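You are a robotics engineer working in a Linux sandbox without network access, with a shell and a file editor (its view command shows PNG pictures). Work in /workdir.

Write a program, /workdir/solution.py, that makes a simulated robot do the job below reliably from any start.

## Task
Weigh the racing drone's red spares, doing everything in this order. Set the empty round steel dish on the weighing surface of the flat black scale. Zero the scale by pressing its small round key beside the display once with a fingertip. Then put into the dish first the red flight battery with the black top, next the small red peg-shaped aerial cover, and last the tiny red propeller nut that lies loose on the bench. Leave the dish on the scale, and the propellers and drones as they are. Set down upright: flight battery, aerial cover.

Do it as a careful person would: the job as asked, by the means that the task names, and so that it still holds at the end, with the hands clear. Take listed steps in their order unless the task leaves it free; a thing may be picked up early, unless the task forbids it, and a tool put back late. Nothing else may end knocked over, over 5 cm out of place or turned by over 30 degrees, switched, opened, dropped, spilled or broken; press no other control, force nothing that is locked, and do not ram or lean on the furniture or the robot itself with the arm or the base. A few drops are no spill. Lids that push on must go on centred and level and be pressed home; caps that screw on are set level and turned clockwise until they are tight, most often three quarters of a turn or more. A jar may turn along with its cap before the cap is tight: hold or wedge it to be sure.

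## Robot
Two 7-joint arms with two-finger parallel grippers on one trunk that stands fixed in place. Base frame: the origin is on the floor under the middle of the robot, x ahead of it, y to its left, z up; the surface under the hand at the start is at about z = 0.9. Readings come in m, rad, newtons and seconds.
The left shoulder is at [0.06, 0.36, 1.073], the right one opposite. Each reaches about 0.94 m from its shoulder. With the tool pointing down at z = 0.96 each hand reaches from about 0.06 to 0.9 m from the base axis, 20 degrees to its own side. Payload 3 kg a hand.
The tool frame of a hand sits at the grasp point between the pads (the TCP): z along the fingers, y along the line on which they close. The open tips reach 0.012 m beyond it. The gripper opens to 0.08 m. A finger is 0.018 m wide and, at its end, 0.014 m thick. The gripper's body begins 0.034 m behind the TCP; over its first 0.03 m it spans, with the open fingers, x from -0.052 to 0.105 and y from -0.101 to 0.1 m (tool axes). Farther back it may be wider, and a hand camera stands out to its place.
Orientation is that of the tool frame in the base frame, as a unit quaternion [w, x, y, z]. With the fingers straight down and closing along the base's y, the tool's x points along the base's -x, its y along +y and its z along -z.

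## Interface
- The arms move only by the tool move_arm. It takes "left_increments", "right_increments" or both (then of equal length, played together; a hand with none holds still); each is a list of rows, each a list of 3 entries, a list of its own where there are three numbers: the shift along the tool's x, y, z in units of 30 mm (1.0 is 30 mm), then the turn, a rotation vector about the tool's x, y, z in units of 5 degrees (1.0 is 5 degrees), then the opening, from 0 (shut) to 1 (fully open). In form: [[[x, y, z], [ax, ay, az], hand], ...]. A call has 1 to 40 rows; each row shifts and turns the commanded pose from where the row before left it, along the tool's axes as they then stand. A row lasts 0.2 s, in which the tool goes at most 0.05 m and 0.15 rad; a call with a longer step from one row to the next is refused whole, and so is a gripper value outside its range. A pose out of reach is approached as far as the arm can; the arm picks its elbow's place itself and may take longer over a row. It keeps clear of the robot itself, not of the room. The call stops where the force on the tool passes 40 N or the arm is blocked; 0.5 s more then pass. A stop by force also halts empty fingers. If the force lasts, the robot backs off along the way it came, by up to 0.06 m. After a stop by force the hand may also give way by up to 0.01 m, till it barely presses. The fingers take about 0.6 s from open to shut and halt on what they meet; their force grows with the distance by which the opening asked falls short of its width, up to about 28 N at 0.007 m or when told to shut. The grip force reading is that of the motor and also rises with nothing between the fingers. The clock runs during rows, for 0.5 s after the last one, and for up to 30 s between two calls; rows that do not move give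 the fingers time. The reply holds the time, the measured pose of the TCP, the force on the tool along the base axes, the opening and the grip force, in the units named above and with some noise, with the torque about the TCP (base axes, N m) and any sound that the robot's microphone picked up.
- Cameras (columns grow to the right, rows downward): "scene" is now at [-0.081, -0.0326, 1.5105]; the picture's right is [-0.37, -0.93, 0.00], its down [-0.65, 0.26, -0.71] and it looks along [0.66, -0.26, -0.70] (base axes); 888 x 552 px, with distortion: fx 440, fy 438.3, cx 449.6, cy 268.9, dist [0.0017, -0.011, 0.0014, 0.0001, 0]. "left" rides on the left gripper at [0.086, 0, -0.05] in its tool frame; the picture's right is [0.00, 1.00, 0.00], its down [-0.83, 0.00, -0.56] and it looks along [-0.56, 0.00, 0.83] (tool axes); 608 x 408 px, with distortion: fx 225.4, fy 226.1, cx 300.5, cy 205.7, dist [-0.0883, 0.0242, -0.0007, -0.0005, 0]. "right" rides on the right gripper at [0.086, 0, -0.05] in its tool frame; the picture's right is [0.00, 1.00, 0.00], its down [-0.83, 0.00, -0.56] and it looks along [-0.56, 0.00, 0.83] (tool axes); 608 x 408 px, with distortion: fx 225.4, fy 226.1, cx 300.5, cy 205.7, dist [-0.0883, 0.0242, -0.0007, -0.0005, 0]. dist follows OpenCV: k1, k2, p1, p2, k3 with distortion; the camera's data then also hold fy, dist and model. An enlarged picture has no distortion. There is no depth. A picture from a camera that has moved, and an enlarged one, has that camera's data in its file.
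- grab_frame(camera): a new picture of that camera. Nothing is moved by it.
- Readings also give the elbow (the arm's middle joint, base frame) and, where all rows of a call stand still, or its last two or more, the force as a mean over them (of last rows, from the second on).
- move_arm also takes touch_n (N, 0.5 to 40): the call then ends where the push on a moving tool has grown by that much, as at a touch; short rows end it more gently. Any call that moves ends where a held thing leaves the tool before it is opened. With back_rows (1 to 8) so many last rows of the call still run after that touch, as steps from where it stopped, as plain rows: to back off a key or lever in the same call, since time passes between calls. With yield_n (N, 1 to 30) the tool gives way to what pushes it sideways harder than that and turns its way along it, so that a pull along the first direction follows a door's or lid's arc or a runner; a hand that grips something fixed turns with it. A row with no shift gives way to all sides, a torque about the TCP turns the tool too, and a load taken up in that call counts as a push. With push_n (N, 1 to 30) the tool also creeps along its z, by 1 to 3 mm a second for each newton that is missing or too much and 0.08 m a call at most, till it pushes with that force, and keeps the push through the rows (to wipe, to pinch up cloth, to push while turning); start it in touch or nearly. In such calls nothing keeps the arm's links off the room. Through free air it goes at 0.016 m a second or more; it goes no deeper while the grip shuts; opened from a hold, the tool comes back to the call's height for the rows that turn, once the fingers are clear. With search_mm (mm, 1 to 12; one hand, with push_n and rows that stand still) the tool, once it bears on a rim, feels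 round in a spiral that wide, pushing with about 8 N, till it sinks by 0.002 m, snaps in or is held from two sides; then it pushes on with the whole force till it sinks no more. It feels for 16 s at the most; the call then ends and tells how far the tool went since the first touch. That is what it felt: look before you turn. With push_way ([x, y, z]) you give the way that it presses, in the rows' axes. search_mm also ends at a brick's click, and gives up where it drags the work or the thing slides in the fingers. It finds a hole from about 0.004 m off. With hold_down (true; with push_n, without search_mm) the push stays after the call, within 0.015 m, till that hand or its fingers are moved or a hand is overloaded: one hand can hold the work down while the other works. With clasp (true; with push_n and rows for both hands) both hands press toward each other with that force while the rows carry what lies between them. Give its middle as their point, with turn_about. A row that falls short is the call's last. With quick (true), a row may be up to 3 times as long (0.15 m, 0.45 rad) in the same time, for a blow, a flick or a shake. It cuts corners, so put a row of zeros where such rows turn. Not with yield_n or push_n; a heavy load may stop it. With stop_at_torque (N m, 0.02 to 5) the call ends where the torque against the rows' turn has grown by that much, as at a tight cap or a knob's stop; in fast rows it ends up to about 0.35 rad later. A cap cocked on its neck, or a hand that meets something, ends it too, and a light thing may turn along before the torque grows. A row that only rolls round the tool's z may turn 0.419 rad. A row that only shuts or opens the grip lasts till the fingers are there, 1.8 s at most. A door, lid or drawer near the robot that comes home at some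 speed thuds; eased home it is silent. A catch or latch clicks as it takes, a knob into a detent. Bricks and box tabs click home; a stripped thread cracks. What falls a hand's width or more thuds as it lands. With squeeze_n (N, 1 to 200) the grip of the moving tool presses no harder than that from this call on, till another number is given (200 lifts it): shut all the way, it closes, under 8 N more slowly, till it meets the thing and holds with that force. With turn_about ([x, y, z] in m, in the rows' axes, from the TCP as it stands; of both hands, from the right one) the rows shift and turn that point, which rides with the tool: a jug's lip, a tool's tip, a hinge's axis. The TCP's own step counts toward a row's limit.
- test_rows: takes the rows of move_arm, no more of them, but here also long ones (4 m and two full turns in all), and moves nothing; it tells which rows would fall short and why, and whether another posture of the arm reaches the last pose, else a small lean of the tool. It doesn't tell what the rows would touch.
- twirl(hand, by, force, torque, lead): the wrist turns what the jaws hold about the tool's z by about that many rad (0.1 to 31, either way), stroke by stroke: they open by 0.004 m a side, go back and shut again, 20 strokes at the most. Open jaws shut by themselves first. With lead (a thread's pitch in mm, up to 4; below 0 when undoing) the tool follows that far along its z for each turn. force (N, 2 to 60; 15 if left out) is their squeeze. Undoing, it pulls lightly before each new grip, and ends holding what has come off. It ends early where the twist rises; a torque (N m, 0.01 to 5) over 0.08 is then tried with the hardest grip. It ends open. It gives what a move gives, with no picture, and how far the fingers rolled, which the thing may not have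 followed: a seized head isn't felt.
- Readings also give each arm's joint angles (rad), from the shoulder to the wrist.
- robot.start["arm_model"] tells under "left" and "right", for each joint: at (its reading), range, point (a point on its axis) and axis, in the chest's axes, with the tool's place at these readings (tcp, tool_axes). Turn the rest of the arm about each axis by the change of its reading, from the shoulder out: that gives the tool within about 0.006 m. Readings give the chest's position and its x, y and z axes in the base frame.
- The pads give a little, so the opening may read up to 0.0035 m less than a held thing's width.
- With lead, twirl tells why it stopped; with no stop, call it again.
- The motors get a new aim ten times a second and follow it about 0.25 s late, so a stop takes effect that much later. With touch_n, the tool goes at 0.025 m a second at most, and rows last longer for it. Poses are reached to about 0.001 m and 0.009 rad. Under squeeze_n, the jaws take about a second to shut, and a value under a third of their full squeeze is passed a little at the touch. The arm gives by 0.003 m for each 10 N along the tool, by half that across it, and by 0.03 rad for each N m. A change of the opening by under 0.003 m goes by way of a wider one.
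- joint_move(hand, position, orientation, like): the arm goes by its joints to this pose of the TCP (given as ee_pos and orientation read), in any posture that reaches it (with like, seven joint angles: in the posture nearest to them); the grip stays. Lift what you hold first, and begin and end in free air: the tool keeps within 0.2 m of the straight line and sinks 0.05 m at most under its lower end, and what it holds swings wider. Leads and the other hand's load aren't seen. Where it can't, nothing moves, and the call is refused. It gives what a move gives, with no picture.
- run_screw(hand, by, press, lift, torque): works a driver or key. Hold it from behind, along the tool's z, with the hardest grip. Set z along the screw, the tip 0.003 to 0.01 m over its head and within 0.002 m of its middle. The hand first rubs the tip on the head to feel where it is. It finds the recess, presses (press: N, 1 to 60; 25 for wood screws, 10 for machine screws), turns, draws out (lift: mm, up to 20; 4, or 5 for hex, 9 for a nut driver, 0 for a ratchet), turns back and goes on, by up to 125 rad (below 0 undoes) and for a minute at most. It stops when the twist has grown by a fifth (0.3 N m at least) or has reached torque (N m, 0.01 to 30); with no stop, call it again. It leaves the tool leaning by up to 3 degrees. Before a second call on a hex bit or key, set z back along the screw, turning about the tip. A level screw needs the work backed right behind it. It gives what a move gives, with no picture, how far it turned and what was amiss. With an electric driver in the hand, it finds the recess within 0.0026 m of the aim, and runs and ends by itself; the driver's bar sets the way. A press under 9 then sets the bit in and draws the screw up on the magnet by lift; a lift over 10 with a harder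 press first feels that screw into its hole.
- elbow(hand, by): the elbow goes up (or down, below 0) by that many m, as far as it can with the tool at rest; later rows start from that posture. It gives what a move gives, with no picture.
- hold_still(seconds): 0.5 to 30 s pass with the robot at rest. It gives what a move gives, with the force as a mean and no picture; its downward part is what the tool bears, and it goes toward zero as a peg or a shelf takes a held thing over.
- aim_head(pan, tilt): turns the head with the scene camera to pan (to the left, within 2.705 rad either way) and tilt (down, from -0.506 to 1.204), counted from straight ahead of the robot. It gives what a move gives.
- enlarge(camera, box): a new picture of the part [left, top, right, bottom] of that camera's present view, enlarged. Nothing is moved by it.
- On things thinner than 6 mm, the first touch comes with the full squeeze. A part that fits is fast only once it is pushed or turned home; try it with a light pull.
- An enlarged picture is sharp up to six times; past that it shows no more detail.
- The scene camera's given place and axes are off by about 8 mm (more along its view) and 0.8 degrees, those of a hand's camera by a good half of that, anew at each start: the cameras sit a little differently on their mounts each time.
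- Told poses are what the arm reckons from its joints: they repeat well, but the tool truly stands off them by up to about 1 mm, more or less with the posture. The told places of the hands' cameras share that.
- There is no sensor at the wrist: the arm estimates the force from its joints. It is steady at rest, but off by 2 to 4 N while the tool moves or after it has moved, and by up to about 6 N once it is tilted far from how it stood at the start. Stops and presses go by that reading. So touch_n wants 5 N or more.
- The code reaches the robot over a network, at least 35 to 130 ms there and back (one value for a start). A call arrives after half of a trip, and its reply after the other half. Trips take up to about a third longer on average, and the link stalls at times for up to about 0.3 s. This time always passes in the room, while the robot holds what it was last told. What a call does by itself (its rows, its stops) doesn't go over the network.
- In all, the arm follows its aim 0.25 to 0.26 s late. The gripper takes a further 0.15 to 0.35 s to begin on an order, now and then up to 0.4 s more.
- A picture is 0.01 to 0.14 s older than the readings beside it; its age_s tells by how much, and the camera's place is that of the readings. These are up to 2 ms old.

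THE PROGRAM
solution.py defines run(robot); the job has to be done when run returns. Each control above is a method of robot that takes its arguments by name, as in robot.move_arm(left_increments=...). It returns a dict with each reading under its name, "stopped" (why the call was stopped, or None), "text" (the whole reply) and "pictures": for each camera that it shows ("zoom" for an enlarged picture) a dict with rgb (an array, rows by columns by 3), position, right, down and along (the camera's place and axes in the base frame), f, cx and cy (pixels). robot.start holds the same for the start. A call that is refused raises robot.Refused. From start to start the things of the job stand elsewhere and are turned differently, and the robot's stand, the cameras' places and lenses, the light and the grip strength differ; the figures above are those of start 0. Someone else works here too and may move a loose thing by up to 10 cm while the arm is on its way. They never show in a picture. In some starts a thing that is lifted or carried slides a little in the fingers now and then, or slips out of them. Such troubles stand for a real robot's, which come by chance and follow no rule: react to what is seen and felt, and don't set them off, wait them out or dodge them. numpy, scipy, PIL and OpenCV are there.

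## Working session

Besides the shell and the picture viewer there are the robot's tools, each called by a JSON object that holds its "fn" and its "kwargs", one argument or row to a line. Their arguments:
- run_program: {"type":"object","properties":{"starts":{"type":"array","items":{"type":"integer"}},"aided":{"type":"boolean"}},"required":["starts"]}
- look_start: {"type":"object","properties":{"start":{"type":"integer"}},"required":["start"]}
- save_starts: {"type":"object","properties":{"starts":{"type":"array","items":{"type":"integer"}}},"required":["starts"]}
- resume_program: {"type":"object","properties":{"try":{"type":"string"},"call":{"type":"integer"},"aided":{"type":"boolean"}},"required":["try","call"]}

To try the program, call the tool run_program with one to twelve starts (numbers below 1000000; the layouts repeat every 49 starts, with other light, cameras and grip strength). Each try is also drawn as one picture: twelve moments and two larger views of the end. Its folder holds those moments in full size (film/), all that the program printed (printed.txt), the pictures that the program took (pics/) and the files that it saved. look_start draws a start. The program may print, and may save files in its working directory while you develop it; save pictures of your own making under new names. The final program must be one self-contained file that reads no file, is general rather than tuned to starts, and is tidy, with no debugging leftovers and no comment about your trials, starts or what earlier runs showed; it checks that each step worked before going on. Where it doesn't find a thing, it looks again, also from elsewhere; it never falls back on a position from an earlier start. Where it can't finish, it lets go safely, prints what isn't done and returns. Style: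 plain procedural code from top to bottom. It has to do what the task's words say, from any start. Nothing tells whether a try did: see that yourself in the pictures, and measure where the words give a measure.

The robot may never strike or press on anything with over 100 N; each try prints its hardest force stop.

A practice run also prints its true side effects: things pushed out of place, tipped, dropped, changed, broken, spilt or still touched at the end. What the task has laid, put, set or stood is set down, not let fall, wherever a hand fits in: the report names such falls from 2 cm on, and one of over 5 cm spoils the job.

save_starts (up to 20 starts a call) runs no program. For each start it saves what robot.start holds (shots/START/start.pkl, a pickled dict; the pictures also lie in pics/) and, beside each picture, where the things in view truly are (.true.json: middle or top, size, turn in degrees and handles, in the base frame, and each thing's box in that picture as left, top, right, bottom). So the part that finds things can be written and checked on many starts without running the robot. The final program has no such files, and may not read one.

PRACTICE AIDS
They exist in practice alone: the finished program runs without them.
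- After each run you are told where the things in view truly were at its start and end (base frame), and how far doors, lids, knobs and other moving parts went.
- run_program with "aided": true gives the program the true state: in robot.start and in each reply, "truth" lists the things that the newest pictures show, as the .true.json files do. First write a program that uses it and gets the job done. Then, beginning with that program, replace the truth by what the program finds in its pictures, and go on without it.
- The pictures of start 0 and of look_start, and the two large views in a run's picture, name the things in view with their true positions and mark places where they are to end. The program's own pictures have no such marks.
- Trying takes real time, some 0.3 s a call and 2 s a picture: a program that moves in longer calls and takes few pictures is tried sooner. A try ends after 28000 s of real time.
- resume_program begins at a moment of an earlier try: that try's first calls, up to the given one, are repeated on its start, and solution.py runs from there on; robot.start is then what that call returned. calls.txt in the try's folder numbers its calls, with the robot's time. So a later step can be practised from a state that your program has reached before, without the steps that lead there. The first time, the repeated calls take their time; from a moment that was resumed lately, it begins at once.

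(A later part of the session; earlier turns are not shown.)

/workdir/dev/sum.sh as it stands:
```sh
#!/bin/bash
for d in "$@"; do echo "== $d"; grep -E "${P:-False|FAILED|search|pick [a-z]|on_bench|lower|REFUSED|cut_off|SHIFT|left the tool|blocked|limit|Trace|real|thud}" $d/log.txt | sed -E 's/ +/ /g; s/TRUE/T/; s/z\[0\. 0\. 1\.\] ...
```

{"fn": "run_program", "kwargs": {
  "starts": [9,3,5,12,8,0],
  "aided": true
}}

```text
start 9: the program ran to its end; ended at 926 s after 734 calls; force stops 0; side effects: aerial mount tipped; aerial mount was dropped, not set down; aerial cover was let fall 10 cm into its place; picture: runs/029_start9/film.png
truly, at the start (base frame, m): steel parts dish middle [0.42, -0.22, 0.921], turned -90.0 degrees; kitchen scale pan top [0.382, 0.06, 0.918], turned 90.0 degrees; kitchen scale tare button middle [0.474, 0.109, 0.919], slid to -0.0 (shut 0.0, open 0.002); flight battery middle [0.555, -0.222, 0.939], turned 21.0 degrees; dish top [0.42, -0.22, 0.914], turned -90.0 degrees; aerial cover middle [0.877, 0.024, 0.914], turned -90.0 degrees; propeller nut middle [0.427, -0.076, 0.903], turned -90.0 degrees; propeller nut middle [0.471, 0.202, 1.072], turned -90.0 degrees; research drone rear right motor middle [0.471, 0.202, 1.054], turned to -0.0 degrees (shut 0.0, open 360.0); propeller nut middle [0.549, -0.325, 0.993], turned -90.0 degrees; large clockwise propeller middle [0.567, -0.333, 0.986], turned -22.0 degrees; survey drone front left motor middle [0.549, -0.325, 0.976], turned to 0.0 degrees (shut 0.0, open 360.0); survey drone middle [0.461, -0.478, 1.004], turned -90.0 degrees; propeller nut middle [0.3, 0.283, 1.072], turned -90.0 degrees; propeller nut middle [0.705, 0.302, 1.07], turned -90.0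 degrees; propeller nut middle [0.339, -0.342, 0.993], turned -90.0 degrees
truly, at the end (base frame, m): steel parts dish middle [0.39, 0.06, 0.939], turned -56.0 degrees; kitchen scale pan top [0.382, 0.06, 0.918], turned 90.0 degrees; flight battery middle [0.368, 0.034, 0.971], turned 66.0 degrees; dish top [0.39, 0.06, 0.932], turned -56.0 degrees; aerial cover middle [0.89, -0.091, 0.91], turned -71.0 degrees; propeller nut middle [0.427, -0.076, 0.903], turned -90.0 degrees; propeller nut middle [0.43, 0.512, 1.072], turned -90.0 degrees; research drone front left motor middle [0.43, 0.512, 1.054], turned to -0.0 degrees (shut 0.0, open 360.0); usb plug middle [0.348, 0.452, 1.019], turned -122.0 degrees; research drone rear left motor middle [0.595, 0.422, 1.054], turned to -0.0 degrees (shut 0.0, open 360.0); usb plug middle [0.325, 0.436, 1.017], turned -122.0 degrees; propeller nut middle [0.3, 0.283, 1.072], turned -90.0 degrees; usb plug middle [0.312, 0.419, 1.016], turned -122.0 degrees; research drone middle [0.448, 0.357, 1.032], turned -90.0 degrees; research drone front right motor middle [0.3, 0.283, 1.054], turned to -0.0 degrees (shut 0.0, open 360.0); usb cable middle [0.309, 0.459, 0.997]
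truly, parts that move: kitchen scale tare button slides from 0 (shut) to 2 (open) mm: -0 at the start, -0 to 1.5 on the way, -0 at the end; research drone rear right motor turns from 0 (shut) to 360 (open) degrees: -0 at the start, -0 to -0 on the way, -0 at the end; survey drone front left motor turns from 0 (shut) to 360 (open) degrees: 0 at the start, 0 to 0 on the way, 0 at the end; research drone front left motor turns from 0 (shut) to 360 (open) degrees: -0 at the start, -0 to -0 on the way, -0 at the end; research drone rear left motor turns from 0 (shut) to 360 (open) degrees: -0 at the start, -0 to -0 on the way, -0 at the end; research drone front right motor turns from 0 (shut) to 360 (open) degrees: -0 at the start, -0 to -0 on the way, -0 at the end; second research drone front right motor turns from 0 (shut) to 360 (open) degrees: -0 at the start, -0 to -0 on the way, -0 at the end; far racing drone front left motor turns from 0 (shut) to 360 (open) degrees: -0 at the start, -0.7 to -0 on the way, -0.7 at the end
The cover slipped from the fingers.
Stopped because the cover does not get to its place. Not done: cover into the dish, nut into the dish.

start 3: the program ran to its end; ended at 447 s after 293 calls; force stops 0; side effects: red nut was dropped, not set down; propeller nut was let fall 7 cm into its place; picture: runs/029_start3/film.png
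truly, at the start (base frame, m): steel parts dish middle [0.419, -0.131, 0.921], turned 171.0 degrees; kitchen scale pan top [0.432, 0.11, 0.918], turned 90.0 degrees; kitchen scale tare button middle [0.524, 0.158, 0.919], slid to -0.0 (shut 0.0, open 0.002); flight battery middle [0.653, -0.2, 0.939], turned 148.0 degrees; dish top [0.419, -0.131, 0.914], turned 171.0 degrees; aerial cover middle [0.927, 0.073, 0.914], turned -90.0 degrees; propeller nut middle [0.477, -0.026, 0.903], turned -90.0 degrees; propeller nut middle [0.521, 0.251, 1.072], turned -90.0 degrees; research drone rear right motor middle [0.521, 0.251, 1.054], turned to -0.0 degrees (shut 0.0, open 360.0); propeller nut middle [0.598, -0.275, 0.993], turned -90.0 degrees; large clockwise propeller middle [0.616, -0.283, 0.986], turned -22.0 degrees; survey drone front left motor middle [0.598, -0.275, 0.976], turned to 0.0 degrees (shut 0.0, open 360.0); propeller nut middle [0.389, -0.293, 0.993], turned -90.0 degrees; large anticlockwise propeller middle [0.372, -0.303, 0.986], turned -150.0 degrees; survey drone front right motor middle [0.389, -0.293, 0.976], turned to 0.0 degrees (shut 0.0, open 360.0); propeller nut middle [0.755, 0.352, 1.07], turned -90.0 degrees
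truly, at the end (base frame, m): steel parts dish middle [0.436, 0.11, 0.939], turned 176.0 degrees; kitchen scale pan top [0.432, 0.11, 0.918], turned 90.0 degrees; flight battery middle [0.422, 0.081, 0.971], turned 177.0 degrees; dish top [0.436, 0.11, 0.932], turned 176.0 degrees; aerial cover middle [0.474, 0.109, 0.946], turned -21.0 degrees; propeller nut middle [0.432, 0.146, 0.935], turned -64.0 degrees; propeller nut middle [0.48, 0.562, 1.072], turned -90.0 degrees; propeller nut middle [0.35, 0.333, 1.072], turned -90.0 degrees; research drone front left motor middle [0.48, 0.562, 1.054], turned to -0.0 degrees (shut 0.0, open 360.0); research drone front right motor middle [0.35, 0.333, 1.054], turned to -0.0 degrees (shut 0.0, open 360.0); usb plug middle [0.398, 0.502, 1.019], turned -122.0 degrees; usb plug middle [0.375, 0.486, 1.017], turned -122.0 degrees; usb plug middle [0.362, 0.469, 1.016], turned -122.0 degrees; usb cable middle [0.337, 0.445, 1.006]; research drone middle [0.499, 0.407, 1.032], turned -90.0 degrees; propeller nut middle [0.521, 0.251, 1.072], turned -90.0 degrees
truly, parts that move: kitchen scale tare button slides from 0 (shut) to 2 (open) mm: -0 at the start, -0 to 1.5 on the way, -0 at the end; research drone rear right motor turns from 0 (shut) to 360 (open) degrees: -0 at the start, -0 to -0 on the way, -0 at the end; survey drone front left motor turns from 0 (shut) to 360 (open) degrees: 0 at the start, 0 to 0 on the way, 0 at the end; survey drone front right motor turns from 0 (shut) to 360 (open) degrees: 0 at the start, 0 to 0 on the way, 0 at the end; research drone front left motor turns from 0 (shut) to 360 (open) degrees: -0 at the start, -0 to -0 on the way, -0 at the end; research drone front right motor turns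 from 0 (shut) to 360 (open) degrees: -0 at the start, -0 to -0 on the way, -0 at the end; research drone rear left motor turns from 0 (shut) to 360 (open) degrees: -0 at the start, -0 to -0 on the way, -0 at the end; second research drone front right motor turns from 0 (shut) to 360 (open) degrees: -0 at the start, -0 to -0 on the way, -0 at the end
The cover slipped from the fingers.
The nut slipped from the fingers.

start 5: the program ran to its end; ended at 446 s after 278 calls; force stops 0; side effects: red nut was dropped, not set down; propeller nut was let fall 7 cm into its place; picture: runs/029_start5/film.png
truly, at the start (base frame, m): steel parts dish middle [0.37, -0.22, 0.921], turned -90.0 degrees; kitchen scale pan top [0.332, 0.06, 0.918], turned 90.0 degrees; kitchen scale tare button middle [0.424, 0.109, 0.919], slid to -0.0 (shut 0.0, open 0.002); flight battery middle [0.492, -0.231, 0.939], turned -68.0 degrees; dish top [0.37, -0.22, 0.914], turned -90.0 degrees; aerial cover middle [0.827, 0.024, 0.914], turned -90.0 degrees; propeller nut middle [0.377, -0.076, 0.903], turned -90.0 degrees; propeller nut middle [0.421, 0.201, 1.072], turned -90.0 degrees; research drone rear right motor middle [0.421, 0.201, 1.054], turned to -0.0 degrees (shut 0.0, open 360.0); large clockwise propeller middle [0.517, -0.333, 0.986], turned -22.0 degrees; survey drone front left motor middle [0.499, -0.325, 0.976], turned to 0.0 degrees (shut 0.0, open 360.0); propeller nut middle [0.655, 0.302, 1.07], turned -90.0 degrees; second research drone front right motor middle [0.655, 0.302, 1.052], turned to -0.0 degrees (shut 0.0, open 360.0); propeller nut middle [0.813, -0.208, 0.936], turned -90.0 degrees; sensor frame middle [0.715, -0.593,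 0.953], turned -90.0 degrees; propeller nut middle [0.637, -0.159, 0.936], turned -90.0 degrees
truly, at the end (base frame, m): steel parts dish middle [0.332, 0.06, 0.939], turned -60.0 degrees; kitchen scale pan top [0.332, 0.06, 0.918], turned 90.0 degrees; kitchen scale tare button middle [0.424, 0.109, 0.919], slid to -0.0 (shut 0.0, open 0.002); flight battery middle [0.32, 0.038, 0.971], turned -32.0 degrees; dish top [0.332, 0.06, 0.932], turned -60.0 degrees; aerial cover middle [0.36, 0.078, 0.946], turned 136.0 degrees; propeller nut middle [0.327, 0.1, 0.935], turned -63.0 degrees; propeller nut middle [0.382, 0.512, 1.072], turned -90.0 degrees; research drone front left motor middle [0.382, 0.512, 1.054], turned to 0.0 degrees (shut 0.0, open 360.0); propeller nut middle [0.546, 0.421, 1.072], turned -90.0 degrees; research drone rear left motor middle [0.546, 0.421, 1.054], turned to 0.0 degrees (shut 0.0, open 360.0); usb plug middle [0.299, 0.452, 1.019], turned -122.0 degrees; research drone middle [0.399, 0.356, 1.032], turned -90.0 degrees; usb cable middle [0.317, 0.473, 1.004]; usb plug middle [0.276, 0.436, 1.017], turned -122.0 degrees; propeller nut middle [0.251, 0.282, 1.072], turned -90.0 degrees
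truly, parts that move: kitchen scale tare button slides from 0 (shut) to 2 (open) mm: -0 at the start, -0 to 1.5 on the way, -0 at the end; research drone rear right motor turns from 0 (shut) to 360 (open) degrees: -0 at the start, -0 to -0 on the way, -0 at the end; survey drone front left motor turns from 0 (shut) to 360 (open) degrees: 0 at the start, 0 to 0 on the way, 0 at the end; second research drone front right motor turns from 0 (shut) to 360 (open) degrees: -0 at the start, -0 to -0 on the way, -0 at the end; research drone front left motor turns from 0 (shut) to 360 (open) degrees: 0 at the start, 0 to 0 on the way, 0 at the end; research drone rear left motor turns from 0 (shut) to 360 (open) degrees: 0 at the start, 0 to 0 on the way, 0 at the end; research drone front right motor turns from 0 (shut) to 360 (open) degrees: -0 at the start, -0 to -0 on the way, -0 at the end; far racing drone front left motor turns from 0 (shut) to 360 (open) degrees: -0 at the start, -0 to -0 on the way, 0 at the end
The cover slipped from the fingers.
The nut slipped from the fingers.

start 12: the program ran to its end; ended at 576 s after 354 calls; force stops 0; side effects: none; picture: runs/029_start12/film.png
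truly, at the start (base frame, m): steel parts dish middle [0.47, -0.22, 0.921], turned -90.0 degrees; kitchen scale pan top [0.432, 0.06, 0.918], turned 90.0 degrees; kitchen scale tare button middle [0.524, 0.109, 0.919], slid to -0.0 (shut 0.0, open 0.002); flight battery middle [0.598, -0.185, 0.939], turned -156.0 degrees; dish top [0.47, -0.22, 0.914], turned -90.0 degrees; aerial cover middle [0.927, 0.024, 0.914], turned -90.0 degrees; propeller nut middle [0.477, -0.076, 0.903], turned -90.0 degrees; propeller nut middle [0.389, -0.342, 0.993], turned -90.0 degrees; propeller nut middle [0.521, 0.202, 1.072], turned -90.0 degrees; large anticlockwise propeller middle [0.372, -0.353, 0.986], turned -150.0 degrees; propeller nut middle [0.599, -0.325, 0.993], turned -90.0 degrees; large clockwise propeller middle [0.617, -0.333, 0.986], turned -22.0 degrees; survey drone front right motor middle [0.389, -0.342, 0.976], turned to 0.0 degrees (shut 0.0, open 360.0); research drone rear right motor middle [0.521, 0.202, 1.054], turned to -0.0 degrees (shut 0.0, open 360.0); survey drone front left motor middle [0.599, -0.325, 0.976], turned to 0.0 degrees (shut 0.0, open 360.0); survey drone middle [0.511, -0.478, 1.004], turned -90.0 degrees
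truly, at the end (base frame, m): steel parts dish middle [0.431, 0.062, 0.939], turned -67.0 degrees; kitchen scale pan top [0.432, 0.06, 0.918], turned 90.0 degrees; kitchen scale tare button middle [0.524, 0.109, 0.919], slid to -0.0 (shut 0.0, open 0.002); flight battery middle [0.409, 0.042, 0.971], turned -121.0 degrees; dish top [0.431, 0.062, 0.932], turned -67.0 degrees; aerial cover middle [0.423, 0.101, 0.946], turned 30.0 degrees; propeller nut middle [0.466, 0.05, 0.935], turned -91.0 degrees; propeller nut middle [0.482, 0.513, 1.072], turned -91.0 degrees; research drone front left motor middle [0.482, 0.513, 1.054], turned to -0.0 degrees (shut 0.0, open 360.0); usb plug middle [0.398, 0.454, 1.019], turned -123.0 degrees; propeller nut middle [0.348, 0.286, 1.072], turned -75.0 degrees; usb plug middle [0.376, 0.439, 1.017], turned -123.0 degrees; usb plug middle [0.362, 0.422, 1.016], turned -123.0 degrees; research drone front right motor middle [0.348, 0.286, 1.054], turned to 16.3 degrees (shut 0.0, open 360.0); usb cable middle [0.337, 0.399, 1.006]; usb cable middle [0.36, 0.462, 0.997]
truly, parts that move: kitchen scale tare button slides from 0 (shut) to 2 (open) mm: -0 at the start, -0 to 1.4 on the way, -0 at the end; survey drone front right motor turns from 0 (shut) to 360 (open) degrees: 0 at the start, 0 to 0 on the way, 0 at the end; research drone rear right motor turns from 0 (shut) to 360 (open) degrees: -0 at the start, -0 to -0 on the way, -0 at the end; survey drone front left motor turns from 0 (shut) to 360 (open) degrees: 0 at the start, 0 to 0 on the way, 0 at the end; research drone front left motor turns from 0 (shut) to 360 (open) degrees: -0 at the start, -0 to -0 on the way, -0 at the end; research drone front right motor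 turns from 0 (shut) to 360 (open) degrees: -0 at the start, -0 to 16.3 on the way, 16.3 at the end; research drone rear left motor turns from 0 (shut) to 360 (open) degrees: -0 at the start, -0 to -0 on the way, -0 at the end; second research drone front right motor turns from 0 (shut) to 360 (open) degrees: -0 at the start, -0 to -0 on the way, -0 at the end
The cover slipped from the fingers.
The nut slipped from the fingers.

start 8: the program ran to its end; ended at 554 s after 355 calls; force stops 0; side effects: red nut was dropped, not set down; propeller nut was let fall 9 cm into its place; picture: runs/029_start8/film.png
truly, at the start (base frame, m): steel parts dish middle [0.42, -0.27, 0.921], turned -90.0 degrees; kitchen scale pan top [0.382, 0.01, 0.918], turned 90.0 degrees; kitchen scale tare button middle [0.474, 0.058, 0.919], slid to -0.0 (shut 0.0, open 0.002); flight battery middle [0.563, -0.284, 0.939], turned 116.0 degrees; dish top [0.42, -0.27, 0.914], turned -90.0 degrees; aerial cover middle [0.877, -0.027, 0.914], turned -90.0 degrees; propeller nut middle [0.427, -0.126, 0.903], turned -90.0 degrees; propeller nut middle [0.471, 0.151, 1.072], turned -90.0 degrees; research drone rear right motor middle [0.471, 0.151, 1.054], turned to -0.0 degrees (shut 0.0, open 360.0); propeller nut middle [0.548, -0.375, 0.993], turned -90.0 degrees; large clockwise propeller middle [0.566, -0.383, 0.986], turned -22.0 degrees; propeller nut middle [0.705, 0.252, 1.07], turned -90.0 degrees; survey drone middle [0.461, -0.529, 1.004], turned -90.0 degrees; survey drone front left motor middle [0.548, -0.375, 0.976], turned to 0.0 degrees (shut 0.0, open 360.0); second research drone front right motor middle [0.705, 0.252, 1.052], turned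 to -0.0 degrees (shut 0.0, open 360.0); propeller nut middle [0.339, -0.393, 0.993], turned -90.0 degrees
truly, at the end (base frame, m): steel parts dish middle [0.382, 0.01, 0.939], turned -61.0 degrees; kitchen scale pan top [0.382, 0.01, 0.918], turned 90.0 degrees; kitchen scale tare button middle [0.474, 0.058, 0.919], slid to -0.0 (shut 0.0, open 0.002); flight battery middle [0.354, -0.01, 0.971], turned 150.0 degrees; dish top [0.382, 0.01, 0.932], turned -61.0 degrees; aerial cover middle [0.415, -0.001, 0.946], turned -145.0 degrees; propeller nut middle [0.369, 0.028, 0.935], turned 37.0 degrees; propeller nut middle [0.43, 0.462, 1.072], turned -90.0 degrees; research drone front left motor middle [0.43, 0.462, 1.054], turned to -0.0 degrees (shut 0.0, open 360.0); propeller nut middle [0.595, 0.372, 1.072], turned -90.0 degrees; usb plug middle [0.348, 0.402, 1.019], turned -122.0 degrees; usb plug middle [0.325, 0.386, 1.017], turned -122.0 degrees; research drone rear left motor middle [0.595, 0.372, 1.054], turned to -0.0 degrees (shut 0.0, open 360.0); usb plug middle [0.312, 0.369, 1.016], turned -122.0 degrees; propeller nut middle [0.339, -0.393, 0.993], turned -90.0 degrees; usb cable middle [0.309, 0.409, 0.997]
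truly, parts that move: kitchen scale tare button slides from 0 (shut) to 2 (open) mm: -0 at the start, -0 to 1.5 on the way, -0 at the end; research drone rear right motor turns from 0 (shut) to 360 (open) degrees: -0 at the start, -0 to -0 on the way, -0 at the end; survey drone front left motor turns from 0 (shut) to 360 (open) degrees: 0 at the start, 0 to 0 on the way, 0 at the end; second research drone front right motor turns from 0 (shut) to 360 (open) degrees: -0 at the start, -0 to -0 on the way, -0 at the end; research drone front left motor turns from 0 (shut) to 360 (open) degrees: -0 at the start, -0 to -0 on the way, -0 at the end; survey drone front right motor turns from 0 (shut) to 360 (open) degrees: 0 at the start, 0 to 0 on the way, 0 at the end; research drone rear left motor turns from 0 (shut) to 360 (open) degrees: -0 at the start, -0 to -0 on the way, -0 at the end; research drone front right motor turns from 0 (shut) to 360 (open) degrees: -0 at the start, -0 to -0 on the way, -0 at the end
The cover slipped from the fingers.
The nut slipped from the fingers.

start 0: the program ran to its end; ended at 756 s after 467 calls; force stops 0; side effects: aerial mount was dropped, not set down; aerial cover was let fall 7 cm into its place; picture: runs/029_start0/film.png
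truly, at the start (base frame, m): steel parts dish middle [0.37, -0.27, 0.921], turned -90.0 degrees; kitchen scale pan top [0.332, 0.01, 0.918], turned 90.0 degrees; kitchen scale tare button middle [0.424, 0.059, 0.919], slid to -0.0 (shut 0.0, open 0.002); flight battery middle [0.543, -0.266, 0.939], turned -139.0 degrees; dish top [0.37, -0.27, 0.914], turned -90.0 degrees; aerial cover middle [0.827, -0.026, 0.914], turned -90.0 degrees; propeller nut middle [0.377, -0.126, 0.903], turned -90.0 degrees; propeller nut middle [0.421, 0.152, 1.072], turned -90.0 degrees; propeller nut middle [0.499, -0.375, 0.993], turned -90.0 degrees; large clockwise propeller middle [0.517, -0.383, 0.986], turned -22.0 degrees; research drone rear right motor middle [0.421, 0.152, 1.054], turned to -0.0 degrees (shut 0.0, open 360.0); survey drone front left motor middle [0.499, -0.375, 0.976], turned to 0.0 degrees (shut 0.0, open 360.0); propeller nut middle [0.813, -0.258, 0.936], turned -90.0 degrees; propeller nut middle [0.637, -0.209, 0.936], turned -90.0 degrees; far racing drone rear right motor middle [0.813, -0.258, 0.919], turned to -0.0 degrees (shut 0.0, open 360.0); far racing drone front right motor middle [0.637, -0.209, 0.919], turned to -0.0 degrees (shut 0.0, open 360.0)
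truly, at the end (base frame, m): steel parts dish middle [0.322, 0.007, 0.939], turned -20.0 degrees; kitchen scale pan top [0.332, 0.01, 0.918], turned 90.0 degrees; kitchen scale tare button middle [0.424, 0.059, 0.919], slid to -0.0 (shut 0.0, open 0.002); flight battery middle [0.29, 0.0, 0.971], turned -102.0 degrees; dish top [0.322, 0.007, 0.932], turned -20.0 degrees; aerial cover middle [0.31, 0.029, 0.946], turned 26.0 degrees; propeller nut middle [0.368, 0.001, 0.935], turned 176.0 degrees; propeller nut middle [0.38, 0.462, 1.072], turned -90.0 degrees; research drone front left motor middle [0.38, 0.462, 1.054], turned to -0.0 degrees (shut 0.0, open 360.0); propeller nut middle [0.545, 0.372, 1.072], turned -90.0 degrees; research drone rear left motor middle [0.545, 0.372, 1.054], turned to 0.0 degrees (shut 0.0, open 360.0); usb plug middle [0.298, 0.402, 1.019], turned -122.0 degrees; usb cable middle [0.316, 0.423, 1.004]; usb plug middle [0.275, 0.386, 1.017], turned -122.0 degrees; propeller nut middle [0.499, -0.375, 0.993], turned -90.0 degrees; research drone middle [0.398, 0.307, 1.032], turned -90.0 degrees
truly, parts that move: kitchen scale tare button slides from 0 (shut) to 2 (open) mm: -0 at the start, -0 to 1.5 on the way, -0 at the end; research drone rear right motor turns from 0 (shut) to 360 (open) degrees: -0 at the start, -0 to -0 on the way, -0 at the end; survey drone front left motor turns from 0 (shut) to 360 (open) degrees: 0 at the start, 0 to 0 on the way, 0 at the end; far racing drone rear right motor turns from 0 (shut) to 360 (open) degrees: -0 at the start, -0 to -0 on the way, -0 at the end; far racing drone front right motor turns from 0 (shut) to 360 (open) degrees: -0 at the start, -0 to -0 on the way, -0 at the end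; research drone rear left motor turns from 0 (shut) to 360 (open) degrees: 0 at the start, 0 to 0 on the way, 0 at the end; research drone front left motor turns from 0 (shut) to 360 (open) degrees: -0 at the start, -0 to -0 on the way, -0 at the end; research drone front right motor turns from 0 (shut) to 360 (open) degrees: -0 at the start, -0 to -0 on the way, -0 at the end
The cover slipped from the fingers.
The nut slipped from the fingers.
Not done: the battery is not seen in its place.
```

```bash
cd /workdir && for s in 3 5 8 12 0; do echo == $s; sed -E 's/ +/ /g; s/\(the readings.*//; s/; the commanded.*//; s/z\[0\. 0\. 1\.\] yaw 0//; s/ foot.*//; s/TRUE/T/' runs/029_start$s/log.txt | awk '/INJECT/{f=1} f' | grep -E "INJECT|accept.*(False|tilt [1-9])|plan_tr|pick [a-z]|pick -> F|SHIFT|HELD|put [a-z]" | cut -c1-150; done
```

```text
== 3
 300 INJECT cover [0.476 0.11 0.998]
 322 plan_transfer -> cover 0.88 of 0.90
 322 pick cover r [0.4715, 0.1085, 0.9533] y-7 l15 b-0 s0 [172 258 200 159 105 53 14 7]
 337 put in_dish
 339 HELD cover [0.474 0.11 0.971] T [0.475, 0.11, 0.972] yaw -20.0 tilt 0
 349 plan_transfer -> nut 0.48 of 1.00
 349 pick nut r [0.4755, -0.028, 0.9138] y71 l5 b0 s0 [176 255 206 168 78 46 12 6]
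 369 put in_dish
 374 INJECT nut [0.433 0.145 1.038]
 393 plan_transfer -> nut 0.51 of 0.51
 393 pick nut r [0.4313, 0.1461, 0.9456] y117 l4 b0 s0 [173 258 224 162 92 37 8 4]
 413 put in_dish
 416 HELD nut [0.432 0.147 0.961] T [0.432, 0.146, 0.962] yaw -64.0 tilt 2
== 5
 263 INJECT cover [0.398 0.124 1.055]
 282 plan_transfer -> cover 0.39 of 0.39
 282 pick cover r [0.3602, 0.1642, 0.926] y59 l2 b-12 s0 [118 197 211 101 45 17 9 6]
 293 accept -> cover False 0.33 [0.361 0.168 0.914]  T [0.359, 0.166, 0.914] yaw 164.0 tilt 0
 293 pick -> False
 317 plan_transfer -> cover 0.39 of 0.39
 317 pick cover r [0.3602, 0.1639, 0.926] y58 l2 b-12 s0 [118 197 211 99 44 17 9 6]
 330 SHIFT aerial cover [0.359, 0.166, 0.914] [0.362, 0.164, 0.916] 6
 333 put in_dish
 338 HELD cover [0.363 0.084 0.971] T [0.359, 0.079, 0.972] yaw 136.0 tilt 9
 348 plan_transfer -> nut 0.41 of 1.00
 348 pick nut r [0.3769, -0.0768, 0.9138] y74 l5 b0 s0 [118 170 168 164 80 47 14 6]
 368 put in_dish
 372 INJECT nut [0.328 0.099 1.039]
 391 plan_transfer -> nut 0.44 of 0.44
 391 pick nut r [0.3292, 0.0974, 0.9458] y116 l6 b0 s0 [119 180 184 170 90 34 7 4]
 412 put in_dish
 414 HELD nut [0.328 0.099 0.961] T [0.327, 0.1, 0.961] yaw -63.0 tilt 3
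== 8
 331 INJECT cover [ 0.489 -0.04 0.996]
 350 accept -> cover False 0.50 [ 0.492 -0.041 0.928] z[ 1. -0. -0.2] yaw 178 T [0.489, -0.04, 0.932] yaw -145.0 tilt 0
 370 accept -> cover False 0.58 [ 0.487 -0.04 0.932]  T [0.489, -0.04, 0.932] yaw -145.0 tilt 0
 390 plan_transfer -> cover 0.90 of 1.00
 390 pick cover r [0.4898, -0.0399, 0.938] y-19 l26 b0 s0 [152 242 191 151 147 75 42 6]
 405 put in_dish
 409 HELD cover [ 0.412 -0.001 0.971] T [0.413, -0.001, 0.971] yaw -145.0 tilt 0
 419 plan_transfer -> nut 0.54 of 1.00
 419 pick nut r [0.4264, -0.1261, 0.9151] y-23 l17 b0 s0 [150 237 214 180 100 61 16 6]
 435 put in_dish
 441 INJECT nut [0.369 0.028 1.041]
 460 plan_transfer -> nut -0.02 of -0.02
 460 pick nut r [0.3681, 0.0292, 0.947] y63 l16 b0 s0 [153 243 234 137 71 42 9 4]
 466 pick -> False
 483 plan_transfer -> nut -0.00 of -0.00
 483 pick nut r [0.3681, 0.0292, 0.947] y63 l16 b0 s0 [153 243 234 137 71 42 9 4]
 489 pick -> False
 506 plan_transfer -> nut -0.00 of -0.00
 506 pick nut r [0.3681, 0.0288, 0.947] y63 l16 b-0 s0 [153 243 234 137 70 42 9 4]
 512 pick -> False
== 12
 366 INJECT cover [ 0.607 -0.007 0.948]
 387 accept -> cover True 0.75 [ 0.61 -0.006 0.91 ] z[ 0.7 -0.6 -0.2] yaw 139 T [0.609, -0.003, 0.91] yaw 84.0 tilt 103
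 387 plan_transfer -> cover 0.64 of 0.64
 387 pick cover r [0.6131, -0.0088, 0.9159] y-41 l45 b0 s0 [170 196 140 164 77 66 15 4]
 393 accept -> cover True 0.77 [ 0.61 -0.005 0.91 ] z[ 0.7 -0.6 -0.2] yaw 139 T [0.609, -0.003, 0.91] yaw 84.0 tilt 103
 398 accept -> cover True 0.79 [ 0.61 -0.005 0.91 ] z[ 0.7 -0.7 -0.2] yaw 138 T [0.609, -0.003, 0.91] yaw 84.0 tilt 103
 403 put on_bench
 409 HELD cover [ 0.535 -0.139 0.944] T [0.536, -0.139, 0.944] yaw 16.0 tilt 34
 419 plan_transfer -> cover 0.94 of 1.00
 419 pick cover r [0.527, -0.1402, 0.92] y88 l15 b0 s0 [180 255 195 112 104 76 47 6]
 436 put in_dish
 443 HELD cover [0.424 0.098 0.973] T [0.423, 0.101, 0.973] yaw 30.0 tilt 0
 454 plan_transfer -> nut 0.69 of 1.00
 454 pick nut l [0.4768, -0.078, 0.9143] y-33 l10 b0 s0 [154 193 148 172 99 59 14 6]
 480 put in_dish
 483 INJECT nut [0.466 0.049 0.99 ]
 510 plan_transfer -> nut 0.55 of 0.55
 510 pick nut r [0.4649, 0.0493, 0.946] y-32 l7 b0 s0 [180 263 217 181 124 40 8 6]
 536 put in_dish
 538 HELD nut [0.466 0.05 0.961] T [0.466, 0.05, 0.961] yaw -91.0 tilt 5
== 0
 245 INJECT cover [0.359 0.063 1.048]
 262 plan_transfer -> cover 0.90 of 0.90
 262 pick cover r [0.3426, 0.0505, 0.9546] y80 l18 b-0 s0 [134 201 209 128 49 33 14 7]
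 278 put in_dish
 280 HELD cover [0.343 0.048 0.972] T [0.343, 0.048, 0.972] yaw 9.0 tilt 1
 289 plan_transfer -> nut 0.66 of 1.00
 289 pick nut r [0.3782, -0.1242, 0.9142] y-30 l9 b0 s0 [129 180 180 172 97 55 14 6]
 309 put in_dish
 312 INJECT nut [ 0.382 -0.057 0.992]
 334 plan_transfer -> nut 0.05 of 0.35
 334 plan_transfer -> nut 0.21 of 0.35
 334 pick nut r [0.3825, -0.0565, 0.934] y-60 l35 b0 s0 [131 185 179 200 96 54 14 6]
 345 accept -> nut False 0.13 [ 0.384 -0.058 0.921]  T [0.382, -0.058, 0.921] yaw -85.0 tilt 0
 345 pick -> False
 366 plan_transfer -> nut -0.03 of 0.34
 366 plan_transfer -> nut 0.20 of 0.34
 366 pick nut r [0.3825, -0.0561, 0.934] y-56 l35 b-0 s0 [131 185 177 200 96 54 14 6]
 376 accept -> nut False 0.18 [ 0.387 -0.062 0.921]  T [0.382, -0.058, 0.921] yaw -85.0 tilt 0
 376 pick -> False
 397 plan_transfer -> nut 0.01 of 0.34
 397 plan_transfer -> nut 0.20 of 0.34
 397 pick nut r [0.3823, -0.0563, 0.934] y-56 l35 b0 s0 [131 185 177 200 96 54 14 6]
 407 SHIFT aerial cover [0.341, 0.046, 0.946] [0.336, 0.046, 0.946] 0
 409 SHIFT steel parts dish [0.333, 0.01, 0.939] [0.333, 0.005, 0.946] 11
 409 SHIFT flight battery [0.318, -0.012, 0.971] [0.323, -0.023, 0.976] 11
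 409 SHIFT aerial cover [0.336, 0.046, 0.946] [0.336, 0.04, 0.959] 11
 410 pick -> False
 410 SHIFT steel parts dish [0.333, 0.005, 0.946] [0.331, 0.01, 0.939] 0
 410 SHIFT flight battery [0.323, -0.023, 0.976] [0.311, -0.007, 0.971] 0
 410 SHIFT aerial cover [0.336, 0.04, 0.959] [0.33, 0.047, 0.946] 0
 431 plan_transfer -> nut 0.06 of 0.34
 431 plan_transfer -> nut 0.20 of 0.34
 431 pick nut r [0.3825, -0.0562, 0.934] y-56 l35 b0 s0 [131 185 177 201 96 54 14 6]
 443 SHIFT steel parts dish [0.33, 0.009, 0.939] [0.33, 0.005, 0.945] 9
 443 SHIFT flight battery [0.309, -0.006, 0.971] [0.312, -0.016, 0.977] 9
 443 SHIFT aerial cover [0.329, 0.047, 0.946] [0.327, 0.041, 0.958] 9
 443 pick -> False
 443 SHIFT steel parts dish [0.33, 0.005, 0.945] [0.328, 0.009, 0.939] 0
 443 SHIFT flight battery [0.312, -0.016, 0.977] [0.306, -0.003, 0.971] 0
 443 SHIFT aerial cover [0.327, 0.041, 0.958] [0.323, 0.041, 0.946] 0
 465 plan_transfer -> nut 0.05 of 0.32
 465 plan_transfer -> nut 0.19 of 0.32
 465 pick nut r [0.3825, -0.056, 0.934] y-56 l35 b0 s0 [131 185 177 200 96 54 14 6]
 478 SHIFT steel parts dish [0.327, 0.008, 0.939] [0.329, 0.005, 0.945] 9
 478 SHIFT flight battery [0.305, -0.002, 0.971] [0.309, -0.01, 0.978] 9
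 478 SHIFT aerial cover [0.322, 0.041, 0.946] [0.324, 0.037, 0.957] 9
 479 pick -> False
 479 SHIFT steel parts dish [0.329, 0.005, 0.945] [0.326, 0.009, 0.939] 0
 479 SHIFT flight battery [0.309, -0.01, 0.978] [0.297, 0.001, 0.971] 0
 479 SHIFT aerial cover [0.324, 0.037, 0.957] [0.32, 0.045, 0.946] 0
 501 plan_transfer -> nut 0.05 of 0.33
 501 plan_transfer -> nut 0.20 of 0.33
 501 pick nut r [0.3826, -0.0561, 0.934] y-57 l35 b0 s0 [131 185 177 200 96 54 14 6]
 514 SHIFT steel parts dish [0.325, 0.008, 0.939] [0.326, 0.003, 0.946] 11
 514 SHIFT flight battery [0.295, 0.0, 0.971] [0.299, -0.012, 0.979] 11
 514 SHIFT aerial cover [0.317, 0.044, 0.947] [0.317, 0.037, 0.96] 11
 515 pick -> False
 515 SHIFT steel parts dish [0.326, 0.003, 0.946] [0.323, 0.008, 0.939] 0
 515 SHIFT flight battery [0.299, -0.012, 0.979] [0.292, -0.001, 0.971] 0
 515 SHIFT aerial cover [0.317, 0.037, 0.96] [0.315, 0.039, 0.946] 0
 537 plan_transfer -> nut 0.05 of 0.33
 537 plan_transfer -> nut 0.19 of 0.33
 537 pick nut r [0.3823, -0.0563, 0.934] y-55 l35 b0 s0 [131 186 177 201 96 54 14 6]
 550 SHIFT steel parts dish [0.322, 0.007, 0.939] [0.323, 0.002, 0.947] 11
 550 SHIFT flight battery [0.291, -0.001, 0.972] [0.295, -0.014, 0.98] 11
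 550 SHIFT aerial cover [0.314, 0.036, 0.947] [0.314, 0.029, 0.96] 11
 550 pick -> False
 550 SHIFT steel parts dish [0.323, 0.002, 0.947] [0.321, 0.006, 0.939] 0
 550 SHIFT flight battery [0.295, -0.014, 0.98] [0.289, -0.001, 0.971] 0
 550 SHIFT aerial cover [0.314, 0.029, 0.96] [0.311, 0.036, 0.946] 0
 572 plan_transfer -> nut 0.04 of 0.32
 572 plan_transfer -> nut 0.18 of 0.32
 572 pick nut r [0.3822, -0.056, 0.934] y-57 l35 b-0 s0 [131 185 178 200 96 54 14 6]
 585 SHIFT steel parts dish [0.321, 0.006, 0.939] [0.321, 0.002, 0.946] 10
 585 SHIFT flight battery [0.288, -0.001, 0.971] [0.293, -0.011, 0.98] 10
 585 SHIFT aerial cover [0.311, 0.034, 0.946] [0.311, 0.028, 0.958] 10
 586 pick -> False
 586 SHIFT steel parts dish [0.321, 0.002, 0.946] [0.319, 0.006, 0.939] 0
 586 SHIFT flight battery [0.293, -0.011, 0.98] [0.288, 0.001, 0.971] 0
 586 SHIFT aerial cover [0.311, 0.028, 0.958] [0.309, 0.033, 0.946] 0
 608 plan_transfer -> nut 0.05 of 0.32
 608 plan_transfer -> nut 0.18 of 0.32
 608 pick nut r [0.3823, -0.0559, 0.934] y-57 l35 b0 s0 [131 185 178 200 96 54 14 6]
 620 SHIFT steel parts dish [0.319, 0.007, 0.939] [0.318, 0.002, 0.945] 8
 620 SHIFT flight battery [0.287, 0.001, 0.971] [0.289, -0.01, 0.978] 8
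 620 SHIFT aerial cover [0.309, 0.033, 0.946] [0.306, 0.026, 0.956] 8
 621 pick -> False
 621 SHIFT steel parts dish [0.318, 0.002, 0.945] [0.316, 0.005, 0.939] 0
 621 SHIFT flight battery [0.289, -0.01, 0.978] [0.284, 0.002, 0.971] 0
 621 SHIFT aerial cover [0.306, 0.026, 0.956] [0.306, 0.029, 0.946] 0
 643 plan_transfer -> nut -0.10 of 0.32
 643 plan_transfer -> nut 0.19 of 0.32
 643 pick nut r [0.3826, -0.0561, 0.934] y-56 l35 b0 s0 [131 185 177 201 96 54 14 6]
 658 SHIFT propeller nut [0.382, -0.057, 0.921] [0.399, -0.097, 0.903] 180
 662 pick -> False
 684 accept -> nut True 0.60 [ 0.401 -0.096 0.903]  T [0.399, -0.097, 0.903] yaw 101.0 tilt 180
 684 plan_transfer -> nut 0.41 of 0.66
 684 pick nut l [0.4007, -0.0967, 0.915] y-98 l16 b-0 s0 [ 91 150 125 113 95 53 15 6]
 699 accept -> nut True 0.83 [ 0.399 -0.1 0.903]  T [0.399, -0.097, 0.903] yaw 101.0 tilt 180
 703 accept -> nut True 0.84 [ 0.4 -0.1 0.903]  T [0.399, -0.097, 0.903] yaw 101.0 tilt 180
 710 put in_dish
 716 HELD nut [0.371 0.001 0.961] T [0.369, 0.002, 0.961] yaw 174.0 tilt 179
 727 accept -> nut True 0.49 [0.371 0. 0.935]  T [0.368, 0.001, 0.935] yaw 176.0 tilt 180
 749 accept -> nut True 0.50 [0.371 0.002 0.935]  T [0.368, 0.001, 0.935] yaw 176.0 tilt 180
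```

```bash
cd /workdir && sed -E 's/ +/ /g; s/\(the readings.*//; s/; the commanded.*//; s/z\[0\. 0\. 1\.\] yaw 0//; s/ foot.*//; s/TRUE/T/' runs/029_start9/log.txt | awk '/route -> cover/{f=1} f' | grep -E "route -> cover|INJECT|accept|plan_tr|pick|SHIFT|HELD|put [a-z]|stopp" | cut -c1-190 | head -30
```

```text
 244 route -> cover z [0.95 0.96 0.96 1. 1.04 1.04 1.04 0.98 0.96 0.95 0.95 1.01 1.06 1.07 1.07 1.07 1.05 1.04] [115 77 67 33 76 41 15 18] 15
 251 INJECT cover [0.75 0.011 1.037]
 268 accept -> cover False 0.53 [0.756 0.122 0.91 ] z[-0.6 0.8 -0.2] yaw -51 T [0.89, -0.091, 0.91] yaw -71.0 tilt 102
 290 accept -> cover False 0.54 [ 0.911 -0.086 0.91 ] z[ 1. 0.1 -0.2] yaw -177 T [0.89, -0.091, 0.91] yaw -71.0 tilt 102
 319 accept -> cover False 0.45 [0.753 0.131 0.91 ] z[-0.6 0.8 -0.2] yaw -53 T [0.89, -0.091, 0.91] yaw -71.0 tilt 102
 342 accept -> cover False 0.53 [0.794 0.036 0.91 ] z[ 0.9 0.4 -0.2] yaw -154 T [0.89, -0.091, 0.91] yaw -71.0 tilt 102
 362 accept -> cover False 0.47 [0.752 0.131 0.91 ] z[-0.6 0.8 -0.2] yaw -50 T [0.89, -0.091, 0.91] yaw -71.0 tilt 102
 397 accept -> cover True 0.84 [ 0.89 -0.091 0.91 ] z[-0.9 -0.4 -0.2] yaw 23 T [0.89, -0.091, 0.91] yaw -71.0 tilt 102
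 397 plan_transfer -> cover -0.36 of -0.36
 397 pick cover r [0.8859, -0.0931, 0.9154] y23 l-20 b0 s-1 [105 67 29 74 80 40 3 6]
 405 accept -> cover True 0.78 [ 0.891 -0.09 0.91 ] z[-0.9 -0.4 -0.2] yaw 24 T [0.89, -0.091, 0.91] yaw -71.0 tilt 102
 409 accept -> cover False 0.24 [ 0.909 -0.089 0.91 ] z[-0.9 -0.5 -0.2] yaw 28 T [0.89, -0.091, 0.91] yaw -71.0 tilt 102
 409 pick -> False
 428 accept -> cover True 0.83 [ 0.89 -0.091 0.91 ] z[-0.9 -0.4 -0.2] yaw 23 T [0.89, -0.091, 0.91] yaw -71.0 tilt 102
 428 plan_transfer -> cover -0.38 of -0.38
 428 pick cover r [0.8856, -0.0927, 0.9154] y23 l-20 b0 s0 [105 67 31 74 80 40 3 6]
 437 accept -> cover True 0.78 [ 0.891 -0.09 0.91 ] z[-0.9 -0.4 -0.2] yaw 23 T [0.89, -0.091, 0.91] yaw -71.0 tilt 102
 441 accept -> cover False 0.21 [ 0.908 -0.089 0.91 ] z[-0.9 -0.4 -0.2] yaw 26 T [0.89, -0.091, 0.91] yaw -71.0 tilt 102
 441 pick -> False
 460 accept -> cover True 0.82 [ 0.89 -0.091 0.91 ] z[-0.9 -0.4 -0.2] yaw 22 T [0.89, -0.091, 0.91] yaw -71.0 tilt 102
 460 plan_transfer -> cover -0.46 of -0.46
 460 pick cover r [0.8841, -0.0932, 0.9153] y22 l-20 b0 s1 [106 67 33 75 81 40 2 6]
 469 accept -> cover True 0.77 [ 0.891 -0.09 0.91 ] z[-0.9 -0.4 -0.2] yaw 22 T [0.89, -0.091, 0.91] yaw -71.0 tilt 102
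 473 accept -> cover True 0.23 [ 0.91 -0.089 0.91 ] z[-1. -0.2 -0.2] yaw 14 T [0.89, -0.091, 0.91] yaw -71.0 tilt 102
 473 pick -> False
 492 accept -> cover True 0.84 [ 0.89 -0.091 0.91 ] z[-0.9 -0.4 -0.2] yaw 22 T [0.89, -0.091, 0.91] yaw -71.0 tilt 102
 492 plan_transfer -> cover -0.48 of -0.48
 492 pick cover r [0.8844, -0.0931, 0.9153] y22 l-20 b0 s-2 [105 68 28 75 81 40 2 6]
 504 accept -> cover True 0.77 [ 0.891 -0.09 0.91 ] z[-0.9 -0.4 -0.2] yaw 22 T [0.89, -0.091, 0.91] yaw -71.0 tilt 102
 508 accept -> cover True 0.19 [ 0.913 -0.09 0.91 ] z[-0.9 -0.4 -0.2] yaw 26 T [0.89, -0.091, 0.91] yaw -71.0 tilt 102
```

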